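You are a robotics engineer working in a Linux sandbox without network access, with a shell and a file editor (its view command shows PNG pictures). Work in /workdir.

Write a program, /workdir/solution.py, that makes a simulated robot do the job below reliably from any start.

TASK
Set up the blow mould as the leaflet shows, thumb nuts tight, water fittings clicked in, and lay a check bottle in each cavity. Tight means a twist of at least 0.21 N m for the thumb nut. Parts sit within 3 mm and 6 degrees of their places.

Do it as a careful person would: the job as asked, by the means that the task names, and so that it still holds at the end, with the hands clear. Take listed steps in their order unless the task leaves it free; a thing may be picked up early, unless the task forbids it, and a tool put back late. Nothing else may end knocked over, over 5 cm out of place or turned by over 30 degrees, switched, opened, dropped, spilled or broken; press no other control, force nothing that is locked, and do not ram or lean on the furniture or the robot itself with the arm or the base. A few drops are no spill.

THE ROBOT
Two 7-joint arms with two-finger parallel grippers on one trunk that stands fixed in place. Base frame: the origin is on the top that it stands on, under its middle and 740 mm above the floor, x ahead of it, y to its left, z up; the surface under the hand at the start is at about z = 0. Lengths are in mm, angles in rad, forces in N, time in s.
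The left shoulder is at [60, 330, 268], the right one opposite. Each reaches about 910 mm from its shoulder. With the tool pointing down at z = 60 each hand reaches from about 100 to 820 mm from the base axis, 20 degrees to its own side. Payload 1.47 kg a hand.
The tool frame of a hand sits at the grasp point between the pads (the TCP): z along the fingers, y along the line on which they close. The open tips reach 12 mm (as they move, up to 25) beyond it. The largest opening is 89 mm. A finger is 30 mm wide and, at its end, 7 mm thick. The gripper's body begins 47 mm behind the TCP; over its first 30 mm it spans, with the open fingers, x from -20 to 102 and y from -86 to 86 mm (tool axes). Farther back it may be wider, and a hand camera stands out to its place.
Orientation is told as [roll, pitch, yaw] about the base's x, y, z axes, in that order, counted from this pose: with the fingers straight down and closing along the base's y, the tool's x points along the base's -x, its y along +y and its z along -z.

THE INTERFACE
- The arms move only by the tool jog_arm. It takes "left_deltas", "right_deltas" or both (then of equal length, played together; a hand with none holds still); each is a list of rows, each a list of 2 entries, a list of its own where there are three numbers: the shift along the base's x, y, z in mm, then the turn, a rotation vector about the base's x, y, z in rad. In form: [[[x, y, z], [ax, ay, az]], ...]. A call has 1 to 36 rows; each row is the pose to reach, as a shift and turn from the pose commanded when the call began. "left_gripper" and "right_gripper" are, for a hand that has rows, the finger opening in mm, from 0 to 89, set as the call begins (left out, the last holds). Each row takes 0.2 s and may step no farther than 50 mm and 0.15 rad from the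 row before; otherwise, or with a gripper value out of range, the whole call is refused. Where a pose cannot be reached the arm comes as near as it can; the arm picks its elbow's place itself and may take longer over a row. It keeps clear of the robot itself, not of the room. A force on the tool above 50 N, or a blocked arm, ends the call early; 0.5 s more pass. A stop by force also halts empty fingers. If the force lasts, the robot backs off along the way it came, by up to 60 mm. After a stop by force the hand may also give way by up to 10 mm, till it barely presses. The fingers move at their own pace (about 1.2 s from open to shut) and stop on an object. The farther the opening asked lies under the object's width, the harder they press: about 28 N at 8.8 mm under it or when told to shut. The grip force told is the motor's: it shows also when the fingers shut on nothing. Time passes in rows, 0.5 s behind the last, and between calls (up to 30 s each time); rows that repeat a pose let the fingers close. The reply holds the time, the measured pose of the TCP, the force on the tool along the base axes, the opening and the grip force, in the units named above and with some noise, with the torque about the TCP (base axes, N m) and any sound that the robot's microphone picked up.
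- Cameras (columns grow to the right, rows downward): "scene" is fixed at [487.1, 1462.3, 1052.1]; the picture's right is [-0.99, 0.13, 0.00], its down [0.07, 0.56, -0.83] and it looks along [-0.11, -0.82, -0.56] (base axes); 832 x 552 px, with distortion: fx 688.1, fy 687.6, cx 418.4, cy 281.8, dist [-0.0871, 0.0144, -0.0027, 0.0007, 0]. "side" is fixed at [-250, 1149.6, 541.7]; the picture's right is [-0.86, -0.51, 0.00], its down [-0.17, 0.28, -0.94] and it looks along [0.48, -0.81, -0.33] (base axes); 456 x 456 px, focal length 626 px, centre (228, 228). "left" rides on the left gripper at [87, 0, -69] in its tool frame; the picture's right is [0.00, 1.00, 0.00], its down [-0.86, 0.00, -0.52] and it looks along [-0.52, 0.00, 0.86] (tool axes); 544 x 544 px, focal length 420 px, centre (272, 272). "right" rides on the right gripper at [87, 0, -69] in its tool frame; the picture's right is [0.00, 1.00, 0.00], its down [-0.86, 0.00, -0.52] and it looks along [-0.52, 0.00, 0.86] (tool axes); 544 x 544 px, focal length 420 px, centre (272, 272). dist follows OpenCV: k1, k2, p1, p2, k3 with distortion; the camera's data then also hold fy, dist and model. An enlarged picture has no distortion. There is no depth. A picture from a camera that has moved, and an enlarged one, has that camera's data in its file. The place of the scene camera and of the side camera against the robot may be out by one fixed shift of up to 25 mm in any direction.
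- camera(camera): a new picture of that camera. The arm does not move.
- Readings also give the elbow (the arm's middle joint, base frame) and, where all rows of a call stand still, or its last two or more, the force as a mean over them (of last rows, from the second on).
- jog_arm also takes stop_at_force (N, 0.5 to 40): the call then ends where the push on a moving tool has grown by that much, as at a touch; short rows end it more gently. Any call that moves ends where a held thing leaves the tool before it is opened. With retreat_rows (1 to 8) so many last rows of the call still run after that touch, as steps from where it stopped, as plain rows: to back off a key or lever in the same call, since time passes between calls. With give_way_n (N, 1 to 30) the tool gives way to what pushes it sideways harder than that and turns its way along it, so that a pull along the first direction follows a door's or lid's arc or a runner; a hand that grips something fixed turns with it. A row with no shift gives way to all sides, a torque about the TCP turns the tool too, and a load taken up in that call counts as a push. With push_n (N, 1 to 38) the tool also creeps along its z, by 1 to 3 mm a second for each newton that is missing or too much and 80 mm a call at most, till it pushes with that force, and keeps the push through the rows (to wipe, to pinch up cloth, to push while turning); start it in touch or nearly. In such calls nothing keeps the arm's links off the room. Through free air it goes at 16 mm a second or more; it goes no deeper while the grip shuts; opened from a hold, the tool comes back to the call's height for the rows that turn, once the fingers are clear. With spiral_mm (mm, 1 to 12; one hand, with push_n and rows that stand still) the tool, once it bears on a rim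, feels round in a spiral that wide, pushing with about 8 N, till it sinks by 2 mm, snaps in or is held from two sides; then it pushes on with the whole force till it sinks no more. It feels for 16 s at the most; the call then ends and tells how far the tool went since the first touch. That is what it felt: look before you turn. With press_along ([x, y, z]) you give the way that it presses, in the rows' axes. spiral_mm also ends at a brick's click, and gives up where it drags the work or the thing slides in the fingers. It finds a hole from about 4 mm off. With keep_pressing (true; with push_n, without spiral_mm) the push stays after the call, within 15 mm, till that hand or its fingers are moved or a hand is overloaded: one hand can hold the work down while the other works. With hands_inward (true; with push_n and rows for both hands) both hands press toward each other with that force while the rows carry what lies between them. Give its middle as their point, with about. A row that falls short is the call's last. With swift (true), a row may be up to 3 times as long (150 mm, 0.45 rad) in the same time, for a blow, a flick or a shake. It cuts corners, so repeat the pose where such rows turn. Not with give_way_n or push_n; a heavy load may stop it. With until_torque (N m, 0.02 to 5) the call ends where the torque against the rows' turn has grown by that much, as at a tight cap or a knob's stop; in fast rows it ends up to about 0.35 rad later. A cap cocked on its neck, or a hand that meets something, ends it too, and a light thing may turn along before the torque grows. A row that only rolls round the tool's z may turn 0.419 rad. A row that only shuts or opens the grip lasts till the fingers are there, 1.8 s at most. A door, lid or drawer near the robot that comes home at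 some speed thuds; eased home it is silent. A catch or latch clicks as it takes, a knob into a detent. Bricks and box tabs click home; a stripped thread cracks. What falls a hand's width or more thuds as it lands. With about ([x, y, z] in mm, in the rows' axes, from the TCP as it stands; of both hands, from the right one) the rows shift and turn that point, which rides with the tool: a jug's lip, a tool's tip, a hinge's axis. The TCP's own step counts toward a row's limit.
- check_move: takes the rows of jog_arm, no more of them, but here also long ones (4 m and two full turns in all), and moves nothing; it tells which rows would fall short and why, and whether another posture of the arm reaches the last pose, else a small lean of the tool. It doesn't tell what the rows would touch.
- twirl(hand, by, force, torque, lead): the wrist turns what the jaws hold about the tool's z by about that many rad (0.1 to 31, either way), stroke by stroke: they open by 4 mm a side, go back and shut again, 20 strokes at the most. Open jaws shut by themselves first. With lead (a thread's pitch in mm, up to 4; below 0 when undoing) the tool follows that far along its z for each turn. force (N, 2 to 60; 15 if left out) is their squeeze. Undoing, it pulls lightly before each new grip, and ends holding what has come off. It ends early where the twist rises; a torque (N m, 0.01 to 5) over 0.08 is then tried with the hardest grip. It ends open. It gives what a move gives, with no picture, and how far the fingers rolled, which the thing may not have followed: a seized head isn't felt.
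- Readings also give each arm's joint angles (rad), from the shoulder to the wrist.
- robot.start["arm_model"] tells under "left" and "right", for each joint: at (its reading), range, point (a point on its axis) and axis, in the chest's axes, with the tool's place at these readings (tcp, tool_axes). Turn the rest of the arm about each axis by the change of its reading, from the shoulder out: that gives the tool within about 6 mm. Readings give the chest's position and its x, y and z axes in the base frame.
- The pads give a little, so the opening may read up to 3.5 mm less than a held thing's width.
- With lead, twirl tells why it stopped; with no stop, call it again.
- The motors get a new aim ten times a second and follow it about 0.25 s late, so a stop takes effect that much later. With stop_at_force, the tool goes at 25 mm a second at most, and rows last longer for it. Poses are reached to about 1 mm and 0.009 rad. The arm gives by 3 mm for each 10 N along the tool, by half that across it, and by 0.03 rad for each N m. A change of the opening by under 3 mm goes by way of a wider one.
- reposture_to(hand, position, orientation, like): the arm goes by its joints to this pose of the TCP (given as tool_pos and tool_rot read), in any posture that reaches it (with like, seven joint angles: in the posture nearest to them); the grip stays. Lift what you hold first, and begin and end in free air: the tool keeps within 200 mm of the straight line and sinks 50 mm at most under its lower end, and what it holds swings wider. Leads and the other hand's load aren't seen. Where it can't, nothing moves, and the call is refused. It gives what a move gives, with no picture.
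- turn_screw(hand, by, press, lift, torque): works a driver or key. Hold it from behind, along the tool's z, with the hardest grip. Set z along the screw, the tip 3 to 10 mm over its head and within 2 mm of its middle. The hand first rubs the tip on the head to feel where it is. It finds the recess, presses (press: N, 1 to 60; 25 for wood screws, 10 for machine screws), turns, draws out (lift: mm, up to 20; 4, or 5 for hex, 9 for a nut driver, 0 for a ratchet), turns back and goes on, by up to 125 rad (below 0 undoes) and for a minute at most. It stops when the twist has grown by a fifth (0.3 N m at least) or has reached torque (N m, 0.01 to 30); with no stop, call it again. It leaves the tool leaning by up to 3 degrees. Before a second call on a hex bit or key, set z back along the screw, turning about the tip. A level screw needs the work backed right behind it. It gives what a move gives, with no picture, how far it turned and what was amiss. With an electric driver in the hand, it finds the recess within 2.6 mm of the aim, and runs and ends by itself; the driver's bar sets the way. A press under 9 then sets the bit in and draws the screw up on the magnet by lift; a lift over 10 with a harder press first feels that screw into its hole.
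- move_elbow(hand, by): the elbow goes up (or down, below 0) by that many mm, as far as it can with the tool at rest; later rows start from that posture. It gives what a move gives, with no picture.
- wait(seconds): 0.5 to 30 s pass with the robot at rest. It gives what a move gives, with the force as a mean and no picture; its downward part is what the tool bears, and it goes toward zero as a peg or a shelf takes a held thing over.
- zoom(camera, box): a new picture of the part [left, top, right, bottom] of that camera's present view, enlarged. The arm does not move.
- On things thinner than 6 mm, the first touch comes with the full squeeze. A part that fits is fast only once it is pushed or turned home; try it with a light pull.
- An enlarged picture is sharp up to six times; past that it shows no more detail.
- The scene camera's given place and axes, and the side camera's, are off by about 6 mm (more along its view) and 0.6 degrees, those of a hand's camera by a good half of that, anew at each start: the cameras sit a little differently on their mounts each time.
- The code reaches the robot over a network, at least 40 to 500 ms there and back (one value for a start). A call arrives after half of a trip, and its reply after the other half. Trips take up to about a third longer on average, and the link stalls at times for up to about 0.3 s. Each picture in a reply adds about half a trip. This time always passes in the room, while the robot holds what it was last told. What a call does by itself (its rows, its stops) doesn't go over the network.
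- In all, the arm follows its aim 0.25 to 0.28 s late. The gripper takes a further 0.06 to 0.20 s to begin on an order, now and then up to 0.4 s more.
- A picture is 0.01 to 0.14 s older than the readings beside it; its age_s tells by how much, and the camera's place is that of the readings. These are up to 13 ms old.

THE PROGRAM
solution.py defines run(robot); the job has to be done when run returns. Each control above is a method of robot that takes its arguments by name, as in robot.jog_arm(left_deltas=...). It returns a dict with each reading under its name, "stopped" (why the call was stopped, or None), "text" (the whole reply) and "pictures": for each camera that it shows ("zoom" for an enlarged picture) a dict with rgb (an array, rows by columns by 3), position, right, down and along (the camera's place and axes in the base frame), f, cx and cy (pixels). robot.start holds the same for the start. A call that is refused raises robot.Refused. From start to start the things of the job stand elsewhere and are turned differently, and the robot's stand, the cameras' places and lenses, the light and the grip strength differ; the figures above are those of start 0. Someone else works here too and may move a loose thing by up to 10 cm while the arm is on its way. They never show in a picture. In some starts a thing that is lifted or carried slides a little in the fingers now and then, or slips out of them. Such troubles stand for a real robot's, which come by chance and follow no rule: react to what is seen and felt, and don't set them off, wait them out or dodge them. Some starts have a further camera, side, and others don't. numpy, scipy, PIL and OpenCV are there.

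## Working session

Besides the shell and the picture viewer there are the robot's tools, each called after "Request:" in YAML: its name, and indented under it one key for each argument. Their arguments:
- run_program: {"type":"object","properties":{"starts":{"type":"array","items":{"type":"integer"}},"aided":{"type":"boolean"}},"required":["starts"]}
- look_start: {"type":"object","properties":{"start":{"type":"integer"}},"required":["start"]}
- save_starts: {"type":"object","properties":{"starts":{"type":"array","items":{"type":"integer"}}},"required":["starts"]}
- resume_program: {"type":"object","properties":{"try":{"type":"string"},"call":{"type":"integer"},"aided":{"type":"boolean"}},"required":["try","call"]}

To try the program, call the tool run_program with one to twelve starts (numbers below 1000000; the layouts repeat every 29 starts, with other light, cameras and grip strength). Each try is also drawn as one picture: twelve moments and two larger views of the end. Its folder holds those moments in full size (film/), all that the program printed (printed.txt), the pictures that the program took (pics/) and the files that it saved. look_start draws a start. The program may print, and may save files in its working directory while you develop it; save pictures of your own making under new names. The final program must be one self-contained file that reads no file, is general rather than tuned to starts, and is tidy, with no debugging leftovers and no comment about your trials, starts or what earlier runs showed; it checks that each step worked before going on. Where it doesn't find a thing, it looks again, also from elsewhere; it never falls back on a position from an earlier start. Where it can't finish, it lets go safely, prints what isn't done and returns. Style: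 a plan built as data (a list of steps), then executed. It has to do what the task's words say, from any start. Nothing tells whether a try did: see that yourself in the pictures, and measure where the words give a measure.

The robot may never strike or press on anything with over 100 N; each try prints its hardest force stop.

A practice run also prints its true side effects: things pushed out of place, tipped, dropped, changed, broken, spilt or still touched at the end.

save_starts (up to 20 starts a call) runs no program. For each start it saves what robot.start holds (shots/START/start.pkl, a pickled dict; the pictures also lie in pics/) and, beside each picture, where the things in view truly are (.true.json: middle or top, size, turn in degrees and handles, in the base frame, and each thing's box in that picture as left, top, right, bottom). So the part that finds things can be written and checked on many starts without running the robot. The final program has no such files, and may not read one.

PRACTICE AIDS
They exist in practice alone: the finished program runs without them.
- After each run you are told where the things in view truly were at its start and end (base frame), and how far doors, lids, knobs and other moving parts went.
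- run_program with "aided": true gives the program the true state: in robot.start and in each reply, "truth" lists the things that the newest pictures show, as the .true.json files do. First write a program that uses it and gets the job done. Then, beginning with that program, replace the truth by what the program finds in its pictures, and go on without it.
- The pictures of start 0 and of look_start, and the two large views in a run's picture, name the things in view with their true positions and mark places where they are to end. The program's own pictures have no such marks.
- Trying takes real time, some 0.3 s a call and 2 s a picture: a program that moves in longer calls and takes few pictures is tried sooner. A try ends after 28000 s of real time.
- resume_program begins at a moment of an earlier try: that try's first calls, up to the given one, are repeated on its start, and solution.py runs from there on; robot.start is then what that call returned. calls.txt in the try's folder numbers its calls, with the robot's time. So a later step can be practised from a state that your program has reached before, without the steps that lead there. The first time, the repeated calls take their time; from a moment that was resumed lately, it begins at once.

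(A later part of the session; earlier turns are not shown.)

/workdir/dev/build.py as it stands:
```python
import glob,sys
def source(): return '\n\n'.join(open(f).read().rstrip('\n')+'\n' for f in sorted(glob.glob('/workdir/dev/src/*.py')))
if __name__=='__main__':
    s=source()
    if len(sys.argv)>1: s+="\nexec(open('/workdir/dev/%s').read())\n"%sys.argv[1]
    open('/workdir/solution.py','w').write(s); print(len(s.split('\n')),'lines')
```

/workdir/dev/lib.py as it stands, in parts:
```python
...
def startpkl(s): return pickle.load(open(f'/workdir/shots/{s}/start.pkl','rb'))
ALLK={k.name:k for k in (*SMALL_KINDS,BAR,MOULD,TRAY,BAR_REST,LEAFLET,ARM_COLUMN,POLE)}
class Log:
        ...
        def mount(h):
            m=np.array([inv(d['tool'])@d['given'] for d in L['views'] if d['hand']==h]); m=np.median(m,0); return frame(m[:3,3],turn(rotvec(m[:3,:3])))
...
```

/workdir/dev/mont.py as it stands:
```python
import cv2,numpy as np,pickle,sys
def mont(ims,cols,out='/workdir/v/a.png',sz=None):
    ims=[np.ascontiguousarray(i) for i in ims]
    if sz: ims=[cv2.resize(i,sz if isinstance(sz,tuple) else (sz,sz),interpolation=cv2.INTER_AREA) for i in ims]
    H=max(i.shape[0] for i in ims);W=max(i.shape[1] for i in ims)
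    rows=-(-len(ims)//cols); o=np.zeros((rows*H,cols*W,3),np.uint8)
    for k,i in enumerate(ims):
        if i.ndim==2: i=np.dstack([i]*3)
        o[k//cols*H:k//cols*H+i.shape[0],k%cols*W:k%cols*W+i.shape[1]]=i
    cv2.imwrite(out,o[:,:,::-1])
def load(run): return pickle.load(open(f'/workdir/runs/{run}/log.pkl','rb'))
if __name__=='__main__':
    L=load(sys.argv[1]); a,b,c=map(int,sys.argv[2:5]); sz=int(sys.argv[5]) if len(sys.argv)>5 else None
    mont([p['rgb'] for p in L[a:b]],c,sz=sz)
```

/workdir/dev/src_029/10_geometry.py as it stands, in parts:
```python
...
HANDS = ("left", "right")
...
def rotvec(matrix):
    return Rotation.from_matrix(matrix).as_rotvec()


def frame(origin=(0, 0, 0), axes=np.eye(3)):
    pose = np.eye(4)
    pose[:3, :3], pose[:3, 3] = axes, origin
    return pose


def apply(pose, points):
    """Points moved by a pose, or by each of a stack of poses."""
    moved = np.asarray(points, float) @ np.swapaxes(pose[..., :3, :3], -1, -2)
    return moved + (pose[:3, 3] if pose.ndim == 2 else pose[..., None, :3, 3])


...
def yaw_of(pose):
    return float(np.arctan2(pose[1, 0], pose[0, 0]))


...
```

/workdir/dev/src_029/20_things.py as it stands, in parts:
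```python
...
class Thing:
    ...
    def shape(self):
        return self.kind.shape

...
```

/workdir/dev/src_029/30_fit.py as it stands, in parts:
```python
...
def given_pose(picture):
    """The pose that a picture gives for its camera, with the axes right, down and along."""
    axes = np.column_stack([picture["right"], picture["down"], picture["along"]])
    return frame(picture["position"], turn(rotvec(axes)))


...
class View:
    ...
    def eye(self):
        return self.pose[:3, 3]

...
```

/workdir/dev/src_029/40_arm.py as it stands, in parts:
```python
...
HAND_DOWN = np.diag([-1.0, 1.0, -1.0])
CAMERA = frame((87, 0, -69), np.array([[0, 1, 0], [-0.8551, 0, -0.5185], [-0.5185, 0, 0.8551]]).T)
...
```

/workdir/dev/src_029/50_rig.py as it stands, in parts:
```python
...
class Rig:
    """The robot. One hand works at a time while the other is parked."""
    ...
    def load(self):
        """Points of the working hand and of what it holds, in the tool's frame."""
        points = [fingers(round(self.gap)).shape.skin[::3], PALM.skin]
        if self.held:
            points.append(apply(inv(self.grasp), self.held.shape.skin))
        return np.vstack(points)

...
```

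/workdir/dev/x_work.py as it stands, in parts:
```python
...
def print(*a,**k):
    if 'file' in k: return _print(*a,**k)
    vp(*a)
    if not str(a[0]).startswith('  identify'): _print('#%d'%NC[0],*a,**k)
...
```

```bash
cd /workdir; cat dev/src/30_fit.py
```

```text
# ---------------------------------------------------------------- pictures and edge fitting

def in_sight(points, eyes, things):
    """Which points none of the things hides from the eye, or from each point's own eye."""
    seen = np.ones(len(points), bool)
    for thing in things:
        back = inv(thing.pose)
        seen &= ~thing.shape.hides(apply(back, points), apply(back, eyes))
    return seen


def sample(image, pixels):
    return cv2.remap(image, pixels.astype(np.float32), None, cv2.INTER_CUBIC, borderMode=cv2.BORDER_REPLICATE)


def given_pose(picture):
    """The pose that a picture gives for its camera, with the axes right, down and along."""
    axes = np.column_stack([picture["right"], picture["down"], picture["along"]])
    return frame(picture["position"], turn(rotvec(axes)))


@dataclass(eq=False)
class Camera:
    mount: np.ndarray           # its given pose on the tool
    correction: np.ndarray      # and the correction to that
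    tint: np.ndarray = None     # the bench's tint in its pictures
    aside: float = 0.0          # how far it shows the jaws aside of the tool's reading


class View:
    """A picture with the pose of its camera, and what of the robot screens it."""

    def __init__(self, picture, camera, jaws, balls):
        self.given, self.camera, self.rgb = given_pose(picture), camera, picture["rgb"]
        self.f, self.centre = picture["f"], np.array([picture["cx"], picture["cy"]]) - 0.5
        self.tool = self.given @ inv(camera.mount)
        self.screens, self.balls = [Thing(jaws, self.tool @ frame(Y * camera.aside))], balls

    @property
    def pose(self):
        return self.given @ self.camera.correction

    @property
    def eye(self):
        return self.pose[:3, 3]

    def local(self, points):
        return (points - self.eye) @ self.pose[:3, :3]

    def project(self, points):
        p = self.local(points)
        return self.centre + self.f * p[..., :2] / np.maximum(p[..., 2:], 1.0)

    def scale(self, point):
        """Pixels to a mm at that point."""
        return self.f / max(self.local(point)[2], 1.0)

    def ray(self, pixel):
        xy = (np.asarray(pixel, float) - self.centre) / self.f
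        return unit(np.concatenate([xy, np.ones_like(xy[..., :1])], -1) @ self.pose[:3, :3].T)

    def on_level(self, pixel, height):
        ray = self.ray(pixel)
        return self.eye + ray * (height - self.eye[2]) / np.minimum(ray[..., 2:], -1e-3)

    def holds(self, pixels, border=3):
        return ((pixels > border) & (pixels < np.array(self.rgb.shape[1::-1]) - 1 - border)).all(-1)

    def sees(self, points, others=()):
        return self.holds(self.project(points)) & in_sight(points, self.eye, (*self.screens, *others))

    def silhouette(self, things, margin=0.0):
        """The pixels that the things cover, grown by a margin in mm."""
        mask = np.zeros(self.rgb.shape[:2], np.uint8)
        for thing in things:
            for solid in thing.shape.solids:
                corners = apply(thing.pose, solid.corners)
                if self.local(corners)[:, 2].max() > 1:
                    hull = cv2.convexHull(self.project(corners).clip(-9000, 9000).round().astype(np.int32))
                    cv2.fillConvexPoly(mask, hull, 1)
                    cv2.polylines(mask, [hull], True, 1, int(min(1 + 2 * margin * self.scale(corners.mean(0)), 60)))
        return mask > 0

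    @property
    def chroma(self):
        logs = np.log(cv2.GaussianBlur(self.rgb.astype(np.float32), (0, 0), 0.8) + 6)
        return logs[..., [0, 2]] - logs[..., 1:2]

    @property
    @functools.lru_cache(12)
    def colours(self):
        """A mask for each colour, judged against the bench."""
        redder, bluer = np.moveaxis(self.chroma - self.camera.tint, -1, 0)
        cooler = 0.85 * bluer - 0.53 * redder
        red = (redder > 0.3) & (redder > -1.9 * bluer)
        orange = (cooler < -0.27) & (redder > -0.45 * bluer) & ~red
        masks = dict(red=red, orange=orange, brass=(bluer < -0.22) & (redder < -0.45 * bluer),
                     blue=(cooler > 0.55) & (redder < -0.3), grey=(cooler > 0.09) & (cooler < 0.55) & ~red)
        masks["bench"] = np.hypot(redder, bluer) < 0.09
        masks["clear"] = masks["grey"] | masks["bench"]
        return masks

    @functools.lru_cache(10)
    def blurred(self, sigma):
        return cv2.GaussianBlur(np.sqrt(self.rgb.astype(np.float32) + 8) * 20, (0, 0), sigma)

    def tones(self, sigma):
        """The picture smoothed by about sigma, on a scale that lifts the contrast of dark faces, and that sigma."""
        sigma = 0.8 * 1.5 ** round(np.log(max(sigma, 0.8) / 0.8) / np.log(1.5))
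        return self.blurred(sigma), sigma

    def visible_edges(self, shape, pose, others=()):
        edges = shape.outline(apply(inv(pose), self.eye))
        return edges[self.sees(apply(pose, edges[:, :3]), others)]

    def normals(self, edges, pose):
        points = apply(pose, edges[:, :3])
        pixels = self.project(points)
        way = unit(self.project(points + 0.1 * edges[:, 3:] @ pose[:3, :3].T) - pixels)
        return points, pixels, way[:, ::-1] * (1, -1)

    def find_edges(self, pixels, normals, reach):
        """Offset (pixels) and strength (0 to 1) of the likeliest edge across each model point."""
        image, sigma = self.tones(reach / 7)
        offsets = np.linspace(-reach, reach, 29)
        spots = pixels[:, None] + offsets[:, None] * normals[:, None]
        sideways = (normals[:, ::-1] * (1, -1))[:, None] * 1.5 * sigma
        profile = sum(sample(image, spots + k * sideways) for k in (-1, 0, 1)) / 3
        pitch = offsets[1] - offsets[0]
        slope = norm(profile[:, 2:] - profile[:, :-2], axis=2) / (2 * pitch) * np.hypot(sigma, 1)
        before, here, after = slope[:, :-2], slope[:, 1:-1], slope[:, 2:]
        peaks = (here > before) & (here >= after)
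        merit = peaks * here / (here + 8) * np.exp(-(offsets[2:-2] / reach) ** 2 * 1.5)
        best = np.arange(len(pixels)), merit.argmax(1)
        a, b, c = before[best], here[best], after[best]
        offset = offsets[2:-2][best[1]] + pitch * np.clip(0.5 * (a - c) / (a - 2 * b + c - 1e-6), -1, 1)
        return offset, peaks[best] * b ** 2 / (b ** 2 + 9)

    def pulls(self, edges, pose, reach):
        """Each edge point, its gradient (mm across the edge for each mm of shift), its miss and weight."""
        points, pixels, normals = self.normals(edges, pose)
        p = self.local(points)
        scale = self.f / np.median(p[:, 2])
        reach_px = max(reach * scale, 3.0)
        offset, strength = self.find_edges(pixels, normals, reach_px)
        gradient = np.column_stack([normals, -(normals * p[:, :2]).sum(1) / p[:, 2]]) * self.f / p[:, 2:] / scale
        weight = strength / (1 + (offset / (0.25 * reach_px)) ** 2)
        return points, gradient @ self.pose[:3, :3].T, offset / scale, weight


ON_LEVEL = np.diag([9, 9, 0, 0, 0, 0.2])
ANYHOW = np.diag([9, 9, 9, 0.4, 0.4, 0.4])


def scan(shape, pose, candidates, views, slack, others=()):
    """That one of a stack of candidates near a pose whose edges the views show best, to within slack mm."""
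    scores = np.zeros(len(candidates))
    for view in views:
        edges = view.visible_edges(shape, pose, others)
        edges = edges[::1 + len(edges) // 400]
        if len(edges):
            image, sigma = view.tones(slack * view.scale(apply(pose, shape.middle)))
            pixels, across = view.project(apply(candidates, edges[:, :3])), sigma * view.normals(edges, pose)[2]
            step = norm(sample(image, pixels + across) - sample(image, pixels - across), axis=-1)
            scores += (step / (step + 8)).sum(1)
    return candidates[scores.argmax()]


def refine(shape, pose, views, freedom, others=(), reaches=(2.5, 1.6, 1.0, 0.6, 0.4)):
    """Pull a pose onto the pictures' edges. The columns of freedom are its likely shifts and turns."""
    moved = np.zeros(6)
    for reach in reaches:
        seen = [(view, view.visible_edges(shape, pose, others)) for view in views]
        for _ in range(3):
            about = apply(pose, shape.middle)
            lhs, rhs = np.eye(6), -moved
            for view, edges in seen:
                if len(edges) > 5:
                    points, gradient, miss, weight = view.pulls(edges, pose, reach)
                    rows = np.hstack([gradient, np.cross(points - about, gradient)]) @ freedom
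                    weight = weight / max(reach, 0.6) ** 2
                    lhs, rhs = lhs + rows.T @ (rows * weight[:, None]), rhs + rows.T @ (miss * weight)
            step = np.linalg.solve(lhs, rhs)
            moved += step
            step = freedom @ step
            pose = shifted(turned(pose, step[3:], about), step[:3])
    return pose


def agreement(shape, pose, views, others=(), within=0.35):
    """The share of the model's visible edges that the pictures show."""
    votes = [np.zeros(8)]
    for view in views:
        edges = view.visible_edges(shape, pose, others)
        if len(edges):
            _, pixels, normals = view.normals(edges, pose)
            slack = max(within * view.scale(apply(pose, shape.middle)), 0.9)
            offset, strength = view.find_edges(pixels, normals, 3.5 * slack)
            votes.append(strength * np.exp(-0.5 * (offset / slack) ** 2))
    return float(np.concatenate(votes).mean())


def jaws_aside(view):
    """How far a picture shows the jaws to stand aside of the tool's reading."""
    jaws, closing = view.screens.pop(), view.tool[:3, 1]
    near = np.array([shifted(view.tool, closing * y) for y in steps(-3, 3, 0.25)])
    sideways = np.outer([*closing, 0, 0, 0], np.eye(6)[0])
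    pose = refine(jaws.shape, scan(jaws.shape, view.tool, near, [view], 0.5), [view], sideways, (), (1.0, 0.6))
    view.screens.append(jaws)
    return (pose - view.tool)[:3, 3] @ closing


def adjust_camera(shape, pose, views):
    """Fit a camera's mount to its pictures of a level shape. Gives the shape's pose, if enough of them agree."""
    camera, sightings = views[0].camera, []
    for view in views:
        shifts = grid(*[steps(-16, 16, 2)] * 2, [0]) @ view.pose[:3, :3].T
        own = scan(shape, pose, shifted(np.tile(pose, (len(shifts), 1, 1)), shifts), [view], 2)
        own = refine(shape, own, [view], ANYHOW, (), (5, 5, 3, 3, 2, 1.2, 0.8, 0.8))
        marks = view.visible_edges(shape, own)[::10, :3]
        if len(marks) > 15 and agreement(shape, own, [view]) > 0.65:
            sightings.append((view, marks, view.project(apply(own, marks))))

    def misses(p):
        camera.correction = frame(p[:3], turn(p[3:6] / 300))
        trial = pose @ frame((p[6], p[7], 0), turn(Z * p[8] / 300))
        return np.concatenate([0.05 * p] + [(view.project(apply(trial, marks)) - pixels).ravel()
                                            for view, marks, pixels in sightings])

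    best = least_squares(misses, np.zeros(9), loss="soft_l1", f_scale=0.4).x
    if len(sightings) < 3 or np.median(abs(misses(best))) > 0.6:
        return None
    return pose @ frame((best[6], best[7], 0), turn(Z * best[8] / 300))
```

```bash
cd /workdir; grep -n "grasp v\|mould v\|spiral\|sight v\|measure v" runs/029_start11/verbose.txt | cut -c1-250 | head -70
```

```text
90:  sight v46 base insert shift [-0.07 -0.12  0.  ] turn 0.005 merit 0.80
96:  grasp v47 base insert slide [-1.44 -0.27  1.39] turn [-1. 15.  0.] agree 0.82 true slide [0.04 0.62 0.41] tilt 0
97:  mould v48 vs own [-0.02  0.13  0.  ] vs mean [-0.47  0.29  0.  ] yaw 0.6 agree 0.83
101:   #129 jog_a r [0. 0. 0.] 2 {'push_n': 9, 'spiral_mm': 3.5, 'press_along': [0, 0, -1]} -> [266.9 -82.4  66.6] F [ 1.2  0.6 -2.7] gap 55.8 right_mean force: [-0.63, -0.97, 2.14] | the right tool went since the first touch: [-2.2, -4.2, -16.0] | s
109:  measure v50 base insert off [-0.08  0.59 -0.65] turn 0.017 merit 0.84 true off [ 0.65 -0.94 -0.6 ] tilt 0
117:  sight v51 base insert shift [ 0.73 -0.56  0.  ] turn 0.001 merit 0.86
123:  grasp v52 base insert slide [-1.89 -0.04  1.04] turn [ 1. 13. -1.] agree 0.85 true slide [-0.22 -1.22  0.05] tilt 0
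124:  mould v53 vs own [0.34 0.32 0.  ] vs mean [0.69 0.16 0.  ] yaw -0.7 agree 0.86
133:  measure v55 base insert off [ 0.24 -0.13 -0.18] turn 0.028 merit 0.79 true off [ 0.77 -0.82 -0.6 ] tilt 0
139:  sight v56 neck insert shift [ 0.87 -0.5   0.  ] turn 0.001 merit 0.86
168:  sight v64 neck insert shift [-0.28  0.27  0.  ] turn 0.002 merit 0.86
174:  grasp v65 neck insert slide [-0.6   0.01 -0.55] turn [ -0. -20.   1.] agree 0.75 true slide [-1.35  0.67  0.41] tilt 0
175:  mould v66 vs own [ 0.03 -0.05  0.  ] vs mean [ 0.48 -0.28  0.  ] yaw 0.1 agree 0.86
179:   #210 jog_a l [0. 0. 0.] 2 {'push_n': 9, 'spiral_mm': 3.5, 'press_along': [0, 0, -1]} -> [346.7 -82.   65.8] F [-3.   0.6  5.4] gap 56.0 left_mean force: [-0.6, -1.14, 2.71] | the left tool went since the first touch: [-0.9, -0.4, -1.1]
189:  measure v68 neck insert off [-3.84 -0.15 -0.97] turn 0.020 merit 0.79 true off [-4.25 -0.6  -0.6 ] tilt 0
197:  sight v71 neck insert shift [ 0.01 -0.47  0.  ] turn 0.002 merit 0.87
204:  grasp v72 neck insert slide [-0.93  0.05 -0.74] turn [-1. -6.  0.] agree 0.70 true slide [-1.82  0.34  0.51] tilt 0
205:  mould v73 vs own [-0.14  0.06  0.  ] vs mean [ 0.31 -0.17  0.  ] yaw -0.1 agree 0.83
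209:   #241 jog_a l [0. 0. 0.] 2 {'push_n': 9, 'spiral_mm': 3.5, 'press_along': [0, 0, -1]} -> [335.6 -81.9  65.4] F [-9.2 -0.6  4.4] gap 57.0 left_mean force: [-0.46, -1.38, 2.68] | the left tool went since the first touch: [-4.2, -0.2, -2.5]
219:  measure v75 neck insert off [-7.98 -0.03 -0.49] turn 0.018 merit 0.81 true off [-8.25 -0.6  -0.6 ] tilt 0
227:  sight v78 neck insert shift [ 0.02 -0.23  0.  ] turn 0.002 merit 0.82
234:  grasp v79 neck insert slide [-2.16 -0.02  0.83] turn [ 0. -0. -0.] agree 0.78 true slide [-2.2   0.45  0.89] tilt 0
235:  mould v80 vs own [0.04 0.09 0.  ] vs mean [ 0.49 -0.14  0.  ] yaw 0.2 agree 0.81
239:   #272 jog_a l [0. 0. 0.] 2 {'push_n': 9, 'spiral_mm': 3.5, 'press_along': [0, 0, -1]} -> [340.7 -82.2  65. ] F [-2.2  3.5  1.6] gap 56.1 left_mean force: [-0.97, -0.98, 2.63] | the left tool went since the first touch: [0.5, -0.5, -2.4]
248:  measure v82 neck insert off [-3.42 -0.34 -0.7 ] turn 0.012 merit 0.81 true off [-4.25 -0.6  -0.6 ] tilt 0
256:  sight v85 neck insert shift [ 0.01 -0.21  0.  ] turn 0.003 merit 0.82
263:  grasp v86 neck insert slide [-0.83  0.16 -0.67] turn [-0.  0. -0.] agree 0.69 true slide [-1.73  0.37  0.38] tilt 0
264:  mould v87 vs own [ 0.17 -0.2   0.  ] vs mean [ 0.62 -0.43  0.  ] yaw -0.1 agree 0.87
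268:   #302 jog_a l [0. 0. 0.] 2 {'push_n': 9, 'spiral_mm': 3.5, 'press_along': [0, 0, -1]} -> [334.5 -81.8  64.1] F [-8.1  0.3  6.4] gap 57.0 left_mean force: [-0.28, -1.01, 2.86] | the left tool went since the first touch: [-4.8, -0.3, -2.5]
279:  measure v89 neck insert off [-7.63 -0.11 -0.21] turn 0.016 merit 0.82 true off [-8.25 -0.6  -0.6 ] tilt 0
287:  sight v92 neck insert shift [ 0.03 -0.15  0.  ] turn 0.002 merit 0.85
294:  grasp v93 neck insert slide [-2.36 -0.11  0.68] turn [ 1.  7. -2.] agree 0.78 true slide [-2.64  0.09  0.3 ] tilt 1
295:  mould v94 vs own [ 0.16 -0.31  0.  ] vs mean [ 0.61 -0.53  0.  ] yaw 0.1 agree 0.88
299:   #334 jog_a l [0. 0. 0.] 2 {'push_n': 9, 'spiral_mm': 3.5, 'press_along': [0, 0, -1]} -> [333.8 -82.   65.4] F [-0.9  0.   4. ] gap 56.5 left_mean force: [-0.44, -0.53, 2.61] | the left tool went since the first touch: [-5.7, -0.6, -2.4]
309:  measure v96 neck insert off [-8.88  0.12 -0.43] turn 0.020 merit 0.82 true off [-9.25 -0.6  -0.6 ] tilt 0
317:  sight v99 neck insert shift [0.61 0.32 0.  ] turn 0.002 merit 0.80
324:  grasp v100 neck insert slide [0.07 0.   0.07] turn [ 1.  5. -0.] agree 0.76 true slide [ 1.63 -1.2   0.32] tilt 0
325:  mould v101 vs own [0.32 0.32 0.  ] vs mean [0.78 0.09 0.  ] yaw -1.6 agree 0.82
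335:  measure v103 neck insert off [ 0.16  0.12 -0.87] turn 0.004 merit 0.79 true off [-0.25 -0.6  -0.6 ] tilt 0
340:  sight v104 neck insert shift [ 0.97 -0.68  0.  ] turn 0.002 merit 0.81
347:  grasp v105 neck insert slide [-2.07  0.02  0.77] turn [ 1. 15. -0.] agree 0.78 true slide [-0.63 -1.11 -0.36] tilt 0
348:  mould v106 vs own [0.1  0.42 0.  ] vs mean [0.45 0.2  0.  ] yaw -0.6 agree 0.80
352:   #388 jog_a l [0. 0. 0.] 2 {'push_n': 9, 'spiral_mm': 3.5, 'press_along': [0, 0, -1]} -> [ 335.  -218.1   67.5] F [-0.7 -0.1 -4. ] gap 55.7 left_mean force: [-0.72, 1.25, -0.46] | the left tool went since the first touch: [-1.1, 0.2, -14.9] | s
360:  measure v108 neck insert off [ 0.08 -0.11 -0.48] turn 0.023 merit 0.75 true off [-0.23 -0.8  -0.6 ] tilt 0
368:  sight v109 body insert shift [-0.06  0.16  0.  ] turn 0.001 merit 0.88
374:  grasp v110 body insert slide [-0.24 -0.34 -0.23] turn [-0.  7.  0.] agree 0.80 true slide [-0.74  1.21  0.54] tilt 0
375:  mould v111 vs own [-0.14  0.19  0.  ] vs mean [-0.59  0.38  0.  ] yaw -0.2 agree 0.83
379:   #415 jog_a r [0. 0. 0.] 2 {'push_n': 9, 'spiral_mm': 3.5, 'press_along': [0, 0, -1]} -> [300.5 -82.   66.9] F [ 0.4 -0.3 -1.8] gap 55.9 right_mean force: [-0.24, -0.77, 4.14] | the right tool went since the first touch: [-0.4, -2.6, -15.6] | s
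385:  measure v113 body insert off [-0.27  0.63 -0.53] turn 0.002 merit 0.89 true off [-0.1 -1.  -0.6] tilt 0
390:  sight v114 body insert shift [ 0.03 -0.62  0.  ] turn 0.003 merit 0.85
398:  grasp v115 body insert slide [-0.17 -0.33 -0.17] turn [-0.  1. -0.] agree 0.82 true slide [-0.22  0.71  0.45] tilt 0
399:  mould v116 vs own [-0.05  0.26  0.  ] vs mean [-0.4   0.45  0.  ] yaw 0.1 agree 0.83
403:   #439 jog_a r [0. 0. 0.] 2 {'push_n': 9, 'spiral_mm': 3.5, 'press_along': [0, 0, -1]} -> [ 300.4 -217.9   67.7] F [-0.1 -0.2 -1.8] gap 55.9 right_mean force: [-1.08, -0.48, 4.43] | the right tool went since the first touch: [-1.6, -2.9, -15.7] 
409:  measure v118 body insert off [-0.74  0.36 -0.43] turn 0.004 merit 0.88 true off [-0.28 -1.2  -0.6 ] tilt 0
414:  sight v119 clamp bar shift [-0.27  0.06  0.  ] turn 0.003 merit 0.91
420:  grasp v120 clamp bar slide [-0.28 -0.33 -0.27] turn [-0. -7. -1.] agree 0.81 true slide [-2.32 -0.31  0.56] tilt 0
421:  mould v121 vs own [-0.15 -0.06  0.  ] vs mean [-0.55  0.19  0.  ] yaw 1.5 agree 0.83
430:  measure v123 clamp bar off [-0.92  0.07 -0.35] turn 0.107 merit 0.76 true off [-0.79 -0.19 -0.1 ] tilt 0
440:  sight v127 clamp bar shift [-0.34 -0.64  0.  ] turn 0.002 merit 0.80
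462:  sight v131 clamp bar shift [ 0.08 -0.2   0.  ] turn 0.001 merit 0.91
468:  grasp v132 clamp bar slide [ 0.08 -0.01  0.07] turn [ 0. -3. -1.] agree 0.86 true slide [0.58 0.35 0.13] tilt 0
469:  mould v133 vs own [0.02 0.25 0.  ] vs mean [0.42 0.11 0.  ] yaw -0.3 agree 0.84
475:   #511 jog_a l [0. 0. 0.] 2 {'push_n': 9, 'spiral_mm': 3.5, 'press_along': [0, 0, -1]} -> [ 237.8 -148.    67.3] F [-5.7 -5.3  7.2] gap 30.0 left_mean force: [-0.28, -0.91, 3.63] | the left tool went since the first touch: [-0.2, 1.5, -0.7]
484:  measure v135 clamp bar off [ 1.04  1.05 -0.35] turn 0.008 merit 0.92 true off [ 0.61  0.28 -0.1 ] tilt 0
489:  sight v136 thumb nut shift [ 1.08 -0.43  0.  ] turn 0.000 merit 0.75
496:  grasp v137 thumb nut slide [-0.75 -0.01 -0.69] turn [ 0. 39. -0.] agree 0.77 true slide [-473.9   120.03   76.62] tilt 0
497:  mould v138 vs own [ 0.34 -0.29  0.  ] vs mean [ 0.74 -0.53  0.  ] yaw -0.3 agree 0.89
520:  measure v140 thumb nut off [-0.11  0.22  0.22] turn 0.013 merit 0.89 true off [-131.59 -469.7   -48.1 ] tilt 0
528:  sight v141 thumb nut shift [-0.07 -0.31  0.  ] turn 0.000 merit 0.89
535:  grasp v142 thumb nut slide [-0.03 -0.25 -0.03] turn [-0.  8.  0.] agree 0.77 true slide [-1.01 -0.84  0.64] tilt 0
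```

```bash
cd /workdir; cat > dev/t_as2.py <<'E'
exec(open('/workdir/dev/lib.py').read())
g=Log('029_start11'); V=g.L['views']
for n,name,p0,p1,_ in g.L['grasps'][:12]:
    t=V[n]['tool']; k=ALLK[name]
    print(n,V[n]['hand'],name,'tool',t[:3,3],'y',t[:3,1],'m',apply(inv(t)@p0,k.shape.middle),'m1',apply(inv(t)@p1,k.shape.middle),'p0',apply(p0,k.shape.middle))
d=pickle.load(open(sorted(glob.glob('/workdir/runs/029_start11/snap*.pkl'))[0],'rb'))
for h,p in d['mf'].items(): print(h,p[:3,3],yaw_of(p))
E
python3 dev/t_as2.py; sed -n 366,386p runs/029_start11/verbose.txt | cut -c1-260; python3 - <<'E'
import json,glob
f=sorted(glob.glob('/workdir/shots/11/pics/*scene.true.json'))
print(f); 
for t in json.load(open(f[0])) if isinstance(json.load(open(f[0])),list) else json.load(open(f[0]))['things']: 
    if 'mould' in t['name']: print(t)
E
```

```text
47 right base insert tool [262.72 -80.39 118.12] y [-0. -1.  0.] m [-7.7  -0.   23.73] m1 [-9.14 -0.27 25.13] p0 [254.96 -80.38  94.41]
52 left base insert tool [ 264.2  -215.74  117.42] y [ 0.  1. -0.] m [ 7.46  0.   24.36] m1 [ 5.56 -0.04 25.4 ] p0 [ 256.78 -215.78   93.05]
65 left neck insert tool [352.15 -80.32 117.89] y [-0. -1.  0.] m [-0.74 -0.   23.49] m1 [-1.34  0.01 22.94] p0 [351.36 -80.33  94.4 ]
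72 left neck insert tool [343.01 -80.59 118.26] y [-0. -1.  0.] m [ 7.92 -0.   24.73] m1 [ 6.99  0.05 23.99] p0 [350.82 -80.66  93.5 ]
79 left neck insert tool [343.32 -80.56 118.15] y [-0. -1. -0.] m [ 7.99  0.   24.24] m1 [ 5.83 -0.02 25.06] p0 [351.21 -80.55  93.88]
86 left neck insert tool [343.4  -80.58 117.68] y [ 0. -1.  0.] m [ 8.44 -0.   23.27] m1 [ 7.61  0.16 22.6 ] p0 [351.73 -80.63  94.37]
93 left neck insert tool [343.39 -81.02 117.98] y [ 0. -1. -0.] m [ 9.22  0.   24.69] m1 [ 6.85 -0.11 25.38] p0 [352.64 -80.91  93.3 ]
100 left neck insert tool [341.85 -79.88 117.94] y [-0.  1.  0.] m [-6.8  -0.   23.62] m1 [-6.73  0.   23.69] p0 [348.63 -79.79  94.32]
105 left neck insert tool [ 341.09 -215.92  117.09] y [-0.  1.  0.] m [-8.29  0.   24.45] m1 [-10.35   0.02  25.22] p0 [ 349.37 -215.9    92.64]
110 right body insert tool [300.42 -78.87 118.3 ] y [ 0. -1. -0.] m [ 0.35 -0.   23.76] m1 [ 0.11 -0.34 23.54] p0 [300.73 -78.79  94.54]
115 right body insert tool [ 300.51 -215.18  117.69] y [-0. -1.  0.] m [-0.29  0.   24.24] m1 [-0.46 -0.33 24.08] p0 [ 300.22 -215.29   93.45]
120 right clamp bar tool [ 373.31 -148.1   102.55] y [ 1. -0.  0.] m [-0.51  0.   24.  ] m1 [-0.79 -0.33 23.73] p0 [ 373.31 -148.68   78.55]
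right [ 304.69 -148.9     0.  ] 0.0013248620700107472
left [ 305.49 -149.29    0.  ] -0.0001584405072510234
   #401 repos r    -> [115.1 199.8 117.1] F [-0.1 -0.1  0. ] gap 88.9 
   #402 jog_a r [0. 0. 0.] 1 {'right_gripper': 64.9} -> [112.7 200.4 117.3] F [0.2 0.8 0.4] gap 64.9 right_mean force: [-0.11, 0.18, -0.01]
  sight v109 body insert shift [-0.06  0.16  0.  ] turn 0.001 merit 0.88
   #405 jog_a r [  6.3  11.9 -59.4] 13 {'stop_at_force': 4.0} -> [119.4 212.2  58.6] F [-0.4  0.2  0.2] gap 64.9 
   #406 jog_a r [  2.    3.  -15.6] 7 {'stop_at_force': 4.0} -> [120.7 214.9  42.5] F [-0.9 -1.1 -0.4] gap 64.9 
   #407 jog_a r [0. 0. 0.] 1 {'right_gripper': 0.0} -> [120.9 215.   42.8] F [ 0.1 -0.1 -0.2] gap 55.9 right_mean force: [0.3, -0.14, 0.3]
   #408 jog_a r [ -9.8 -14.6  75.1] 16 {'stop_at_force': 15} -> [110.4 199.7 117. ] F [-0.2 -0.3 -0.9] gap 55.9 
   #409 repos r    -> [300.7 -79.9 118.1] F [ 0.   0.3 -2. ] gap 55.9 
  grasp v110 body insert slide [-0.24 -0.34 -0.23] turn [-0.  7.  0.] agree 0.80 true slide [-0.74  1.21  0.54] tilt 0
  mould v111 vs own [-0.14  0.19  0.  ] vs mean [-0.59  0.38  0.  ] yaw -0.2 agree 0.83
   #412 jog_a r [-0.5  1.3 -9.5] 3 {'stop_at_force': 4.0} -> [299.8 -80.  107.3] F [-0.3  0.1 -0.7] gap 55.9 
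   #413 jog_a r [0.1 0.1 0.5] 1  -> [299.8 -80.1 108.5] F [-0.5 -0.5 -2. ] gap 55.9 
   #414 jog_a r [  0.    0.  -42.1] 29 {'stop_at_force': 4.0} -> [300.6 -79.9  82.7] F [ 0.1  0.3 -0.3] gap 55.9 stopped in row 19 (right hand): touch
   #415 jog_a r [0. 0. 0.] 2 {'push_n': 9, 'spiral_mm': 3.5, 'press_along': [0, 0, -1]} -> [300.5 -82.   66.9] F [ 0.4 -0.3 -1.8] gap 55.9 right_mean force: [-0.24, -0.77, 4.14] | the right tool went since the first touch: [-0.4, -2.6, -15.6] | stopped in row 
   #416 jog_a r [ 0.   0.  -0.5] 1 {'stop_at_force': 4.0} -> [300.7 -81.7  66.8] F [-0.1 -0.5 -0.8] gap 55.9 
   #417 jog_a r [0. 0. 0.] 1 {'right_gripper': 65.9} -> [300.7 -81.5  65.6] F [ 0.8  0.2 -0.2] gap 65.7 right_mean force: [0.12, 0.04, 0.13]
   #418 jog_a r [-0.   0.1 29. ] 6 {'stop_at_force': 15} -> [300.6 -81.2  95. ] F [ 0.5 -0.3 -0.5] gap 65.7 
   #420 repos r    -> [290.8 -44.8 179.9] F [1.3 0.2 0. ] gap 65.7 
   #421 jog_a r [0. 0. 0.] 1 {'right_gripper': 89.0} -> [290.8 -44.9 179.6] F [ 0.1 -0.2 -0.4] gap 88.1 right_mean force: [-0.33, -0.13, -0.01]
  measure v113 body insert off [-0.27  0.63 -0.53] turn 0.002 merit 0.89 true off [-0.1 -1.  -0.6] tilt 0
== STEP body insert on the red side call 422 real 1021
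['/workdir/shots/11/pics/000_scene.true.json']
```

```bash
cd /workdir; cat dev/x_log.py; diff -r dev/src dev/src_029; cat >> dev/t_as2.py <<'E'
for n in (109,110,111):
    d=V[n]; c=g.cams[d['hand']]; print(n,(d['given']@inv(c.mount))[:3,3],d['tool'][:3,3],c.aside, c.mount[:3,3])
E
python3 dev/t_as2.py | tail -3
```

```text
# dev logging hooks
import pickle,time
np.set_printoptions(precision=2,suppress=True,linewidth=200)
LOG={'views':[],'ident':[]}; T0=time.time()
def _slim(v): return dict(rgb=v.rgb,given=v.given,f=v.f,centre=v.centre,hand=v.hand,tool=v.screens[0].pose,gap=v.gap,balls=v.balls)
_view=Rig.view
def _v(self,*a,**k):
    v=_view(self,*a,**k); v.hand=self.hand; v.gap=self.gap; v.n=len(LOG['views']); d=_slim(v); d['rgb']=cv2.imencode('.png',v.rgb)[1]; LOG['views'].append(d); return v
Rig.view=_v
_identify=identify
def identify(kinds,point,views,room):
    t=time.time(); th=_identify(kinds,point,views,room)
    LOG['ident'].append(dict(kinds=[k.name for k in kinds],point=point,views=[v.n for v in views],room=[(x.kind.name,x.pose) for x in room.things],got=th and (th.kind.name,th.pose)))
    print('  identify#%d'%(len(LOG['ident'])-1),[k.name.split()[-1 if k.name.startswith(('guide','thumb','check','clamp')) else 0] for k in kinds],point.round(),'->',th and '%s %s tilt %.0f merit %.2f'%(th.kind.name,th.middle.round(1),np.degrees(angle(th.pose[:3,:3]@th.kind.rests[0],Z)),th.merit),'%.1fs'%(time.time()-t)); return th
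def save(rig):
    LOG['room']=[(x.kind.name,x.pose) for x in rig.room.things]; LOG['cameras']={h:(c.mount,c.correction,c.tint,c.aside) for h,c in rig.cameras.items()}; LOG['start']={k:rig.robot.start[k] for k in('arm_model','chest position')}
    pickle.dump(LOG,open('log.pkl','wb'))
109 [111.59 202.08 117.56] [112.61 201.39 117.56] 1.2370101257762787 [ 86.8   1.1 -69.8]
110 [300.41 -77.64 118.31] [300.42 -78.87 118.3 ] 1.2370101257762787 [ 86.8   1.1 -69.8]
111 [300.42 -77.72 118.31] [300.42 -78.96 118.3 ] 1.2370101257762787 [ 86.8   1.1 -69.8]
```

```bash
cd /workdir; cat > dev/t_as3.py <<'E'
exec(open('/workdir/dev/lib.py').read())
for s in (0,1,2,3,7,9,11,12,13,25,26):
    st=startpkl(s); o=[]
    for h in HANDS:
        T=frame(st[h+'_tool_pos'],Rotation.from_euler("xyz", st[f"{h}_tool_rot"]).as_matrix() @ HAND_DOWN)
        m=inv(T)@given_pose(st['pictures'][h]); o+= [m[:3,3],(rotvec(m[:3,:3]@CAMERA[:3,:3].T)*1000).round(1)]
    print(s,*o)
print(startpkl(11)['pictures']['right'].keys(), CAMERA)
E
python3 dev/t_as3.py; ls runs/029_start11 | head; head -20 runs/029_start11/calls.txt | cut -c1-300; ls runs/029_start11/pics | head
```

```text
0 [ 87.1   0.8 -69.4] [ 0.1  0.3 -1.9] [ 87.66   0.2  -69.98] [ 0.3  1.1 -1.1]
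1 [ 86.8  -0.9 -69.1] [-0.5  2.6  0.5] [ 86.3  -0.7 -69.7] [-0.1  2.8  0.4]
2 [ 86.9  -1.4 -68.8] [ 0.   1.4 -0. ] [ 86.2   -0.71 -70.1 ] [-0.2  1.3  0.8]
3 [ 86.   -0.2 -69. ] [ 1.2  2.2 -1.7] [ 85.9   0.2 -69.9] [ 1.3  2.2 -1.2]
7 [ 85.8  -1.  -69. ] [0.1 0.2 0.4] [ 85.5   0.  -70. ] [-0.6  1.1  0.6]
9 [ 87.6   0.4 -69. ] [-0.3  2.8  0.1] [ 87.7  -0.1 -69.9] [-0.5  2.8 -0.1]
11 [ 85.7   0.8 -69. ] [ 0.   2.2 -0.2] [ 86.8   1.1 -69.8] [-0.2  2.6  0.3]
12 [ 87.7   0.1 -69.2] [1.3 2.8 0.3] [ 87.7  -0.8 -69.7] [1.5 2.6 0.1]
13 [ 87.9  -0.5 -68.9] [2.1 1.3 1.2] [ 87.2  -0.9 -70. ] [1.7 1.  1.1]
25 [ 87.8   0.7 -69.1] [ 1.7  2.1 -1. ] [ 87.7  -0.6 -70.4] [ 1.3  1.8 -0.4]
26 [ 87.6  -0.2 -69. ] [-0.1  2.8 -2.1] [ 86.9  -0.9 -69.9] [ 0.2  2.8 -1.8]
dict_keys(['position', 'right', 'down', 'along', 'f', 'cx', 'cy', 'age_s', 'rgb']) [[  0.    -0.86  -0.52  87.  ]
 [  1.     0.     0.     0.  ]
 [  0.    -0.52   0.86 -69.  ]
 [  0.     0.     0.     1.  ]]
calls.txt
film
film.png
log.pkl
pics
printed.txt
snap114.pkl
snap138.pkl
snap162.pkl
snap372.pkl
1 3.0 s reposture_to
2 6.1 s reposture_to
3 8.2 s reposture_to
4 8.5 s camera
5 11.2 s reposture_to
6 13.7 s reposture_to
7 16.2 s reposture_to
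8 18.7 s reposture_to
9 19.0 s camera
10 22.5 s reposture_to
11 22.9 s camera
12 25.4 s reposture_to
13 25.8 s camera
14 28.0 s reposture_to
15 28.3 s camera
16 31.6 s reposture_to
17 34.4 s reposture_to
18 37.1 s reposture_to
19 39.8 s reposture_to
20 40.1 s camera
000_left.json
000_left.png
000_right.json
000_right.png
000_scene.json
000_scene.png
000_side.json
000_side.png
005_right.json
005_right.png
```

```bash
cd /workdir; cat > dev/x_t.py <<'E'
np.set_printoptions(precision=2,suppress=True,linewidth=200)
def run(robot):
    rig=Rig(robot)
    def T(r,h): return frame(r[h+'_tool_pos'],Rotation.from_euler("xyz", r[f"{h}_tool_rot"]).as_matrix() @ HAND_DOWN)
    h='right'
    print('start mount',rig.cameras[h].mount[:3,3])
    for k in range(3):
        r=robot.jog_arm(right_deltas=[[[0,-10*j,-5*j],[0,0,0.1*j]] for j in (1,2,3)])
        print('jog',r['t'],r[h+'_tool_pos'],list(r['pictures']) if r.get('pictures') else None)
        for i in range(3):
            c=robot.zoom(camera=h,box=[200,200,300,300]) if i==1 else robot.camera(camera=h)
            p=list(c['pictures'].values())[0]; g=given_pose(p)
            if k==0 and i<2: print(list(c), c['text'][:300])
            print(' cam',c.get('t'),(g@inv(CAMERA))[:3,3],(rotvec((g@inv(CAMERA))[:3,:3]@T(r,h)[:3,:3].T)*1000).round(1),c.get(h+'_tool_pos'))
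            w=robot.wait(seconds=0.5); print(' wait',w['t'],w[h+'_tool_pos'],(rotvec(T(w,h)[:3,:3]@T(r,h)[:3,:3].T)*1000).round(1))
    for i in range(14):
        w=robot.wait(seconds=0.5 if i<8 else 5); print(' wait',w['t'],w[h+'_tool_pos'])
E
python3 dev/build.py x_t.py
```

```text
2139 lines
```

Request:
run_program:
  starts: [11]
  aided: true

```text
start 11: the program ran to its end; ended at 67 s after 35 calls; force stops 0; side effects: none; picture: runs/031_start11/film.png
truly, at the start (base frame, mm): base insert middle [328.0, 110.0, 19.0], turned 86.0 degrees; base insert middle [142.0, -69.0, 19.0], turned -48.0 degrees; body insert middle [123.0, 213.0, 19.0], turned -34.0 degrees; body insert middle [243.0, 264.0, 19.0], turned -141.0 degrees; neck insert middle [453.0, 230.0, 19.0], turned -177.0 degrees; neck insert middle [96.0, 112.0, 19.0], turned -115.0 degrees; clamp bar middle [453.0, -90.0, 16.0], turned -90.0 degrees; guide pin middle [126.0, -140.0, 28.0], turned -142.0 degrees; guide bush middle [413.0, -308.0, 18.0], turned -78.0 degrees; check bottle middle [408.0, -425.0, 42.0], turned -90.0 degrees; clamp bar middle [517.0, -90.0, 16.0], turned -90.0 degrees; guide pin middle [177.0, -326.0, 28.0], turned 18.0 degrees; guide bush middle [476.0, -238.0, 18.0], turned -161.0 degrees; check bottle middle [408.0, -505.0, 42.0], turned -90.0 degrees; thumb nut middle [242.0, -619.0, 7.0], turned -77.0 degrees; blue water fitting middle [355.0, -339.0, 9.0], turned -179.0 degrees
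truly, at the end (base frame, mm): base insert middle [328.0, 110.0, 19.0], turned 86.0 degrees; base insert middle [142.0, -69.0, 19.0], turned -48.0 degrees; body insert middle [123.0, 213.0, 19.0], turned -34.0 degrees; body insert middle [243.0, 264.0, 19.0], turned -141.0 degrees; neck insert middle [453.0, 230.0, 19.0], turned -177.0 degrees; neck insert middle [96.0, 112.0, 19.0], turned -115.0 degrees; clamp bar middle [453.0, -90.0, 16.0], turned -90.0 degrees; guide pin middle [126.0, -140.0, 28.0], turned -142.0 degrees; guide bush middle [413.0, -308.0, 18.0], turned -78.0 degrees; check bottle middle [408.0, -425.0, 42.0], turned -90.0 degrees; clamp bar middle [517.0, -90.0, 16.0], turned -90.0 degrees; guide pin middle [177.0, -326.0, 28.0], turned 18.0 degrees; guide bush middle [476.0, -238.0, 18.0], turned -161.0 degrees; check bottle middle [408.0, -505.0, 42.0], turned -90.0 degrees; thumb nut middle [242.0, -619.0, 7.0], turned -77.0 degrees; blue water fitting middle [355.0, -339.0, 9.0], turned -179.0 degrees
start mount [ 86.8   1.1 -69.8]
jog 1.3 [438.2, -338.3, 265.1] None
['stopped', 'text', 'taken', 'truth', 'pictures'] taken
 cam None [ 438.03 -337.67  265.95] [-2.4  2.3 -2.2] None
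 wait 3.1 [438.3, -338.5, 265.2] [-1.9 -0.6 -3. ]
['stopped', 'text', '5.44 times; it has an f, cx and cy of its own', 'truth', 'pictures'] 5.44 times; it has an f, cx and cy of its own
 cam None [ 438.14 -337.62  266.04] [-2.6  2.3 -2.6] None
 wait 4.9 [438.2, -338.5, 265.2] [-1.9 -0.6 -3. ]
 cam None [ 438.14 -337.62  266.04] [-2.6  2.3 -2.6] None
 wait 6.7 [438.3, -338.5, 265.2] [-1.9 -0.6 -3. ]
jog 8.1 [437.7, -368.3, 250.4] None
 cam None [ 437.91 -367.22  251.6 ] [-3.7  2.8 -2.1] None
 wait 9.9 [437.8, -368.3, 250.7] [-4.2  0.8 -3. ]
 cam None [ 437.86 -367.11  251.79] [-4.3  2.7 -2.8] None
 wait 11.8 [437.8, -368.3, 250.7] [-4.2  0.8 -3. ]
 cam None [ 437.85 -367.2   251.79] [-4.2  2.7 -2.8] None
 wait 13.6 [437.8, -368.3, 250.7] [-4.2  0.8 -3. ]
jog 15.8 [436.5, -397.8, 236.2] None
 cam None [ 436.6  -396.59  236.25] [-7.7  4.8  0.2] None
 wait 17.6 [436.7, -397.5, 235.3] [-8.3  4.  -1. ]
 cam None [ 436.7  -396.51  236.23] [-9.3  5.1 -0.1] None
 wait 19.4 [436.7, -397.5, 235.3] [-8.3  4.  -1. ]
 cam None [ 436.7  -396.51  236.23] [-9.3  5.1 -0.1] None
 wait 21.2 [436.7, -397.5, 235.3] [-8.3  4.  -1. ]
 wait 22.5 [436.7, -397.5, 235.3]
 wait 23.8 [436.7, -397.5, 235.3]
 wait 25.1 [436.7, -397.5, 235.3]
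 wait 26.5 [436.7, -397.5, 235.3]
 wait 27.8 [436.7, -397.5, 235.3]
 wait 29.1 [436.7, -397.5, 235.3]
 wait 30.4 [436.7, -397.5, 235.3]
 wait 31.7 [436.7, -397.5, 235.3]
 wait 37.5 [436.7, -397.5, 235.3]
 wait 43.4 [436.7, -397.5, 235.3]
 wait 49.2 [436.7, -397.5, 235.3]
 wait 55.0 [436.7, -397.5, 235.3]
 wait 60.8 [436.7, -397.5, 235.3]
 wait 66.6 [436.7, -397.5, 235.3]
```

```bash
cd /workdir; cat > dev/t_as4.py <<'E'
exec(open('/workdir/dev/lib.py').read())
import re
for run in sorted(glob.glob('/workdir/runs/029*')):
    g=Log(run+'/log.pkl'); V=g.L['views']; calls=[l.split() for l in open(run+'/calls.txt')]
    rd={}
    for l in open(run+'/verbose.txt'):
        m=re.match(r'   #(\d+) (\w+) (\w) .*?-> \[(.*?)\]',l)
        if m: rd[int(m[1])]=(m[2],m[3],np.array(m[4].split(),float),'gripper' in l)
    seq=sorted(rd); mv=[c for c in calls if c[3] in('jog_arm','reposture_to','twirl')]
    D={h:[] for h in HANDS}; n=0; k=-1
    for c in calls:
        if c[3] in('jog_arm','reposture_to','twirl') and 'refused' not in ' '.join(c): k+=1
        if c[3] in('camera','zoom') and n<len(V):
            t=V[n]['given']@inv(CAMERA); r=rd[seq[min(k,len(seq)-1)]]
            if r[1]==V[n]['hand'][0] and norm(t[:3,3]-r[2])<5: D[V[n]['hand']].append((*(t[:3,3]-r[2]),*r[2],yaw_of(t),r[3],*t[:3,0],*t[:3,1],*t[:3,2]))
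            n+=1
    for h in HANDS:
        d=np.array(D[h]); s=d[d[:,7]>0]
        A=np.vstack([np.hstack([np.eye(3),r[8:].reshape(3,3).T,np.cross(np.eye(3),r[3:6]-(300,0,150)).T/1000]) for r in s]); b=s[:,:3].ravel()
        x=np.linalg.lstsq(A,b,rcond=None)[0]
        print(run[-7:],h[0],len(d),len(s),'all',d[:,:3].mean(0),d[:,:3].std(0),'steady',s[:,:3].mean(0),s[:,:3].std(0),'fit',x,'res',(A@x-b).reshape(-1,3).std(0))
E
python3 dev/t_as4.py; grep -c . runs/029_start0/calls.txt; grep -i refus runs/029_start0/calls.txt | head -3
```

```text
_start0 l 90 20 all [-0.35  0.83 -0.02] [0.4  0.28 0.25] steady [-0.49  0.83 -0.06] [0.23 0.13 0.13] fit [-0.38  0.88  0.02 -0.17  0.14  0.09 -0.02 -0.32  0.04] res [0.15 0.11 0.12]
_start0 r 88 27 all [-0.76  0.08  0.65] [0.34 0.33 0.27] steady [-0.86  0.08  0.69] [0.32 0.28 0.17] fit [-0.89  0.15  0.   -0.21  0.15 -0.71 -0.07  0.65  0.22] res [0.23 0.23 0.16]
start11 l 85 26 all [ 0.75  0.83 -0.05] [0.28 0.25 0.31] steady [0.71 0.88 0.03] [0.19 0.19 0.15] fit [ 0.8   0.82 -0.74 -0.25  0.03 -0.82  0.5   0.17  0.12] res [0.11 0.11 0.14]
start11 r 114 25 all [-0.15  1.07  0.81] [0.27 0.28 0.24] steady [-0.13  1.    0.77] [0.17 0.22 0.16] fit [-0.11  1.12  0.25 -0.22  0.02 -0.49 -0.18  0.35 -0.09] res [0.12 0.17 0.15]
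start12 l 48 16 all [-1.11  0.13 -0.03] [0.31 0.21 0.31] steady [-1.21  0.11  0.01] [0.22 0.23 0.22] fit [-1.18 -0.05 -0.54 -0.23 -0.04 -0.48 -0.44 -0.98  0.57] res [0.15 0.17 0.18]
start12 r 108 23 all [-0.81 -0.77  0.79] [0.25 0.25 0.21] steady [-0.81 -0.82  0.79] [0.26 0.2  0.18] fit [-0.8  -0.77  0.55 -0.31  0.02 -0.24 -0.01 -0.38  0.22] res [0.13 0.15 0.17]
start13 l 110 28 all [-1.08 -0.38 -0.04] [0.27 0.29 0.26] steady [-1.12 -0.35 -0.02] [0.26 0.18 0.2 ] fit [-1.14 -0.39 -0.13 -0.2  -0.15 -0.07  0.22 -0.15 -0.25] res [0.16 0.11 0.19]
start13 r 70 15 all [-0.43 -1.17  0.77] [0.32 0.26 0.29] steady [-0.4  -1.14  0.72] [0.22 0.29 0.16] fit [-0.36 -1.15  0.63 -0.25 -0.1  -0.12  0.21  0.18  0.07] res [0.16 0.17 0.14]
start25 l 66 20 all [-1.05  0.48 -0.01] [0.31 0.3  0.3 ] steady [-1.2   0.49 -0.06] [0.16 0.22 0.17] fit [-1.15  0.47  3.41 -0.17  0.02  3.47  0.03 -0.04 -0.26] res [0.13 0.18 0.17]
start25 r 92 17 all [-1.14 -0.64  0.89] [0.25 0.25 0.26] steady [-1.24 -0.66  0.9 ] [0.17 0.2  0.21] fit [-1.13 -0.55  0.45 -0.22  0.08 -0.47  0.   -0.3  -0.  ] res [0.13 0.16 0.15]
start26 l 81 28 all [-1.13 -0.24  0.04] [0.28 0.32 0.27] steady [-1.2  -0.21  0.04] [0.18 0.23 0.14] fit [-1.1  -0.27 -0.05 -0.19  0.15 -0.09 -0.05 -0.02  0.23] res [0.13 0.16 0.14]
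start26 r 111 24 all [-0.55 -0.89  0.73] [0.32 0.33 0.3 ] steady [-0.6  -0.95  0.73] [0.21 0.2  0.21] fit [-0.52 -0.91  0.76 -0.16  0.1   0.04 -0.03  0.25 -0.07] res [0.16 0.17 0.2 ]
_start7 l 41 14 all [ 0.85 -0.8  -0.1 ] [0.42 0.31 0.26] steady [ 0.72 -0.84  0.03] [0.22 0.23 0.18] fit [ 0.71 -0.89  0.35 -0.18  0.03  0.35 -0.12 -0.23  0.41] res [0.18 0.17 0.18]
_start7 r 138 37 all [ 1.11 -0.02  0.78] [0.26 0.28 0.26] steady [1.1  0.02 0.83] [0.26 0.17 0.17] fit [ 1.12  0.01  0.67 -0.21 -0.01 -0.15  0.03  0.09 -0.02] res [0.19 0.15 0.15]
_start9 l 67 12 all [-0.9   0.68 -0.02] [0.28 0.2  0.32] steady [-0.97  0.73  0.11] [0.17 0.17 0.2 ] fit [-0.88  0.64 21.94 -0.19 -0.02 21.85  0.03 -0.35 -0.22] res [0.16 0.12 0.2 ]
_start9 r 84 25 all [-1.06 -0.23  0.71] [0.32 0.27 0.24] steady [-1.11 -0.27  0.73] [0.17 0.23 0.17] fit [-1.06 -0.19  0.53 -0.22  0.03 -0.18 -0.21 -0.48  0.11] res [0.12 0.16 0.16]
769
```

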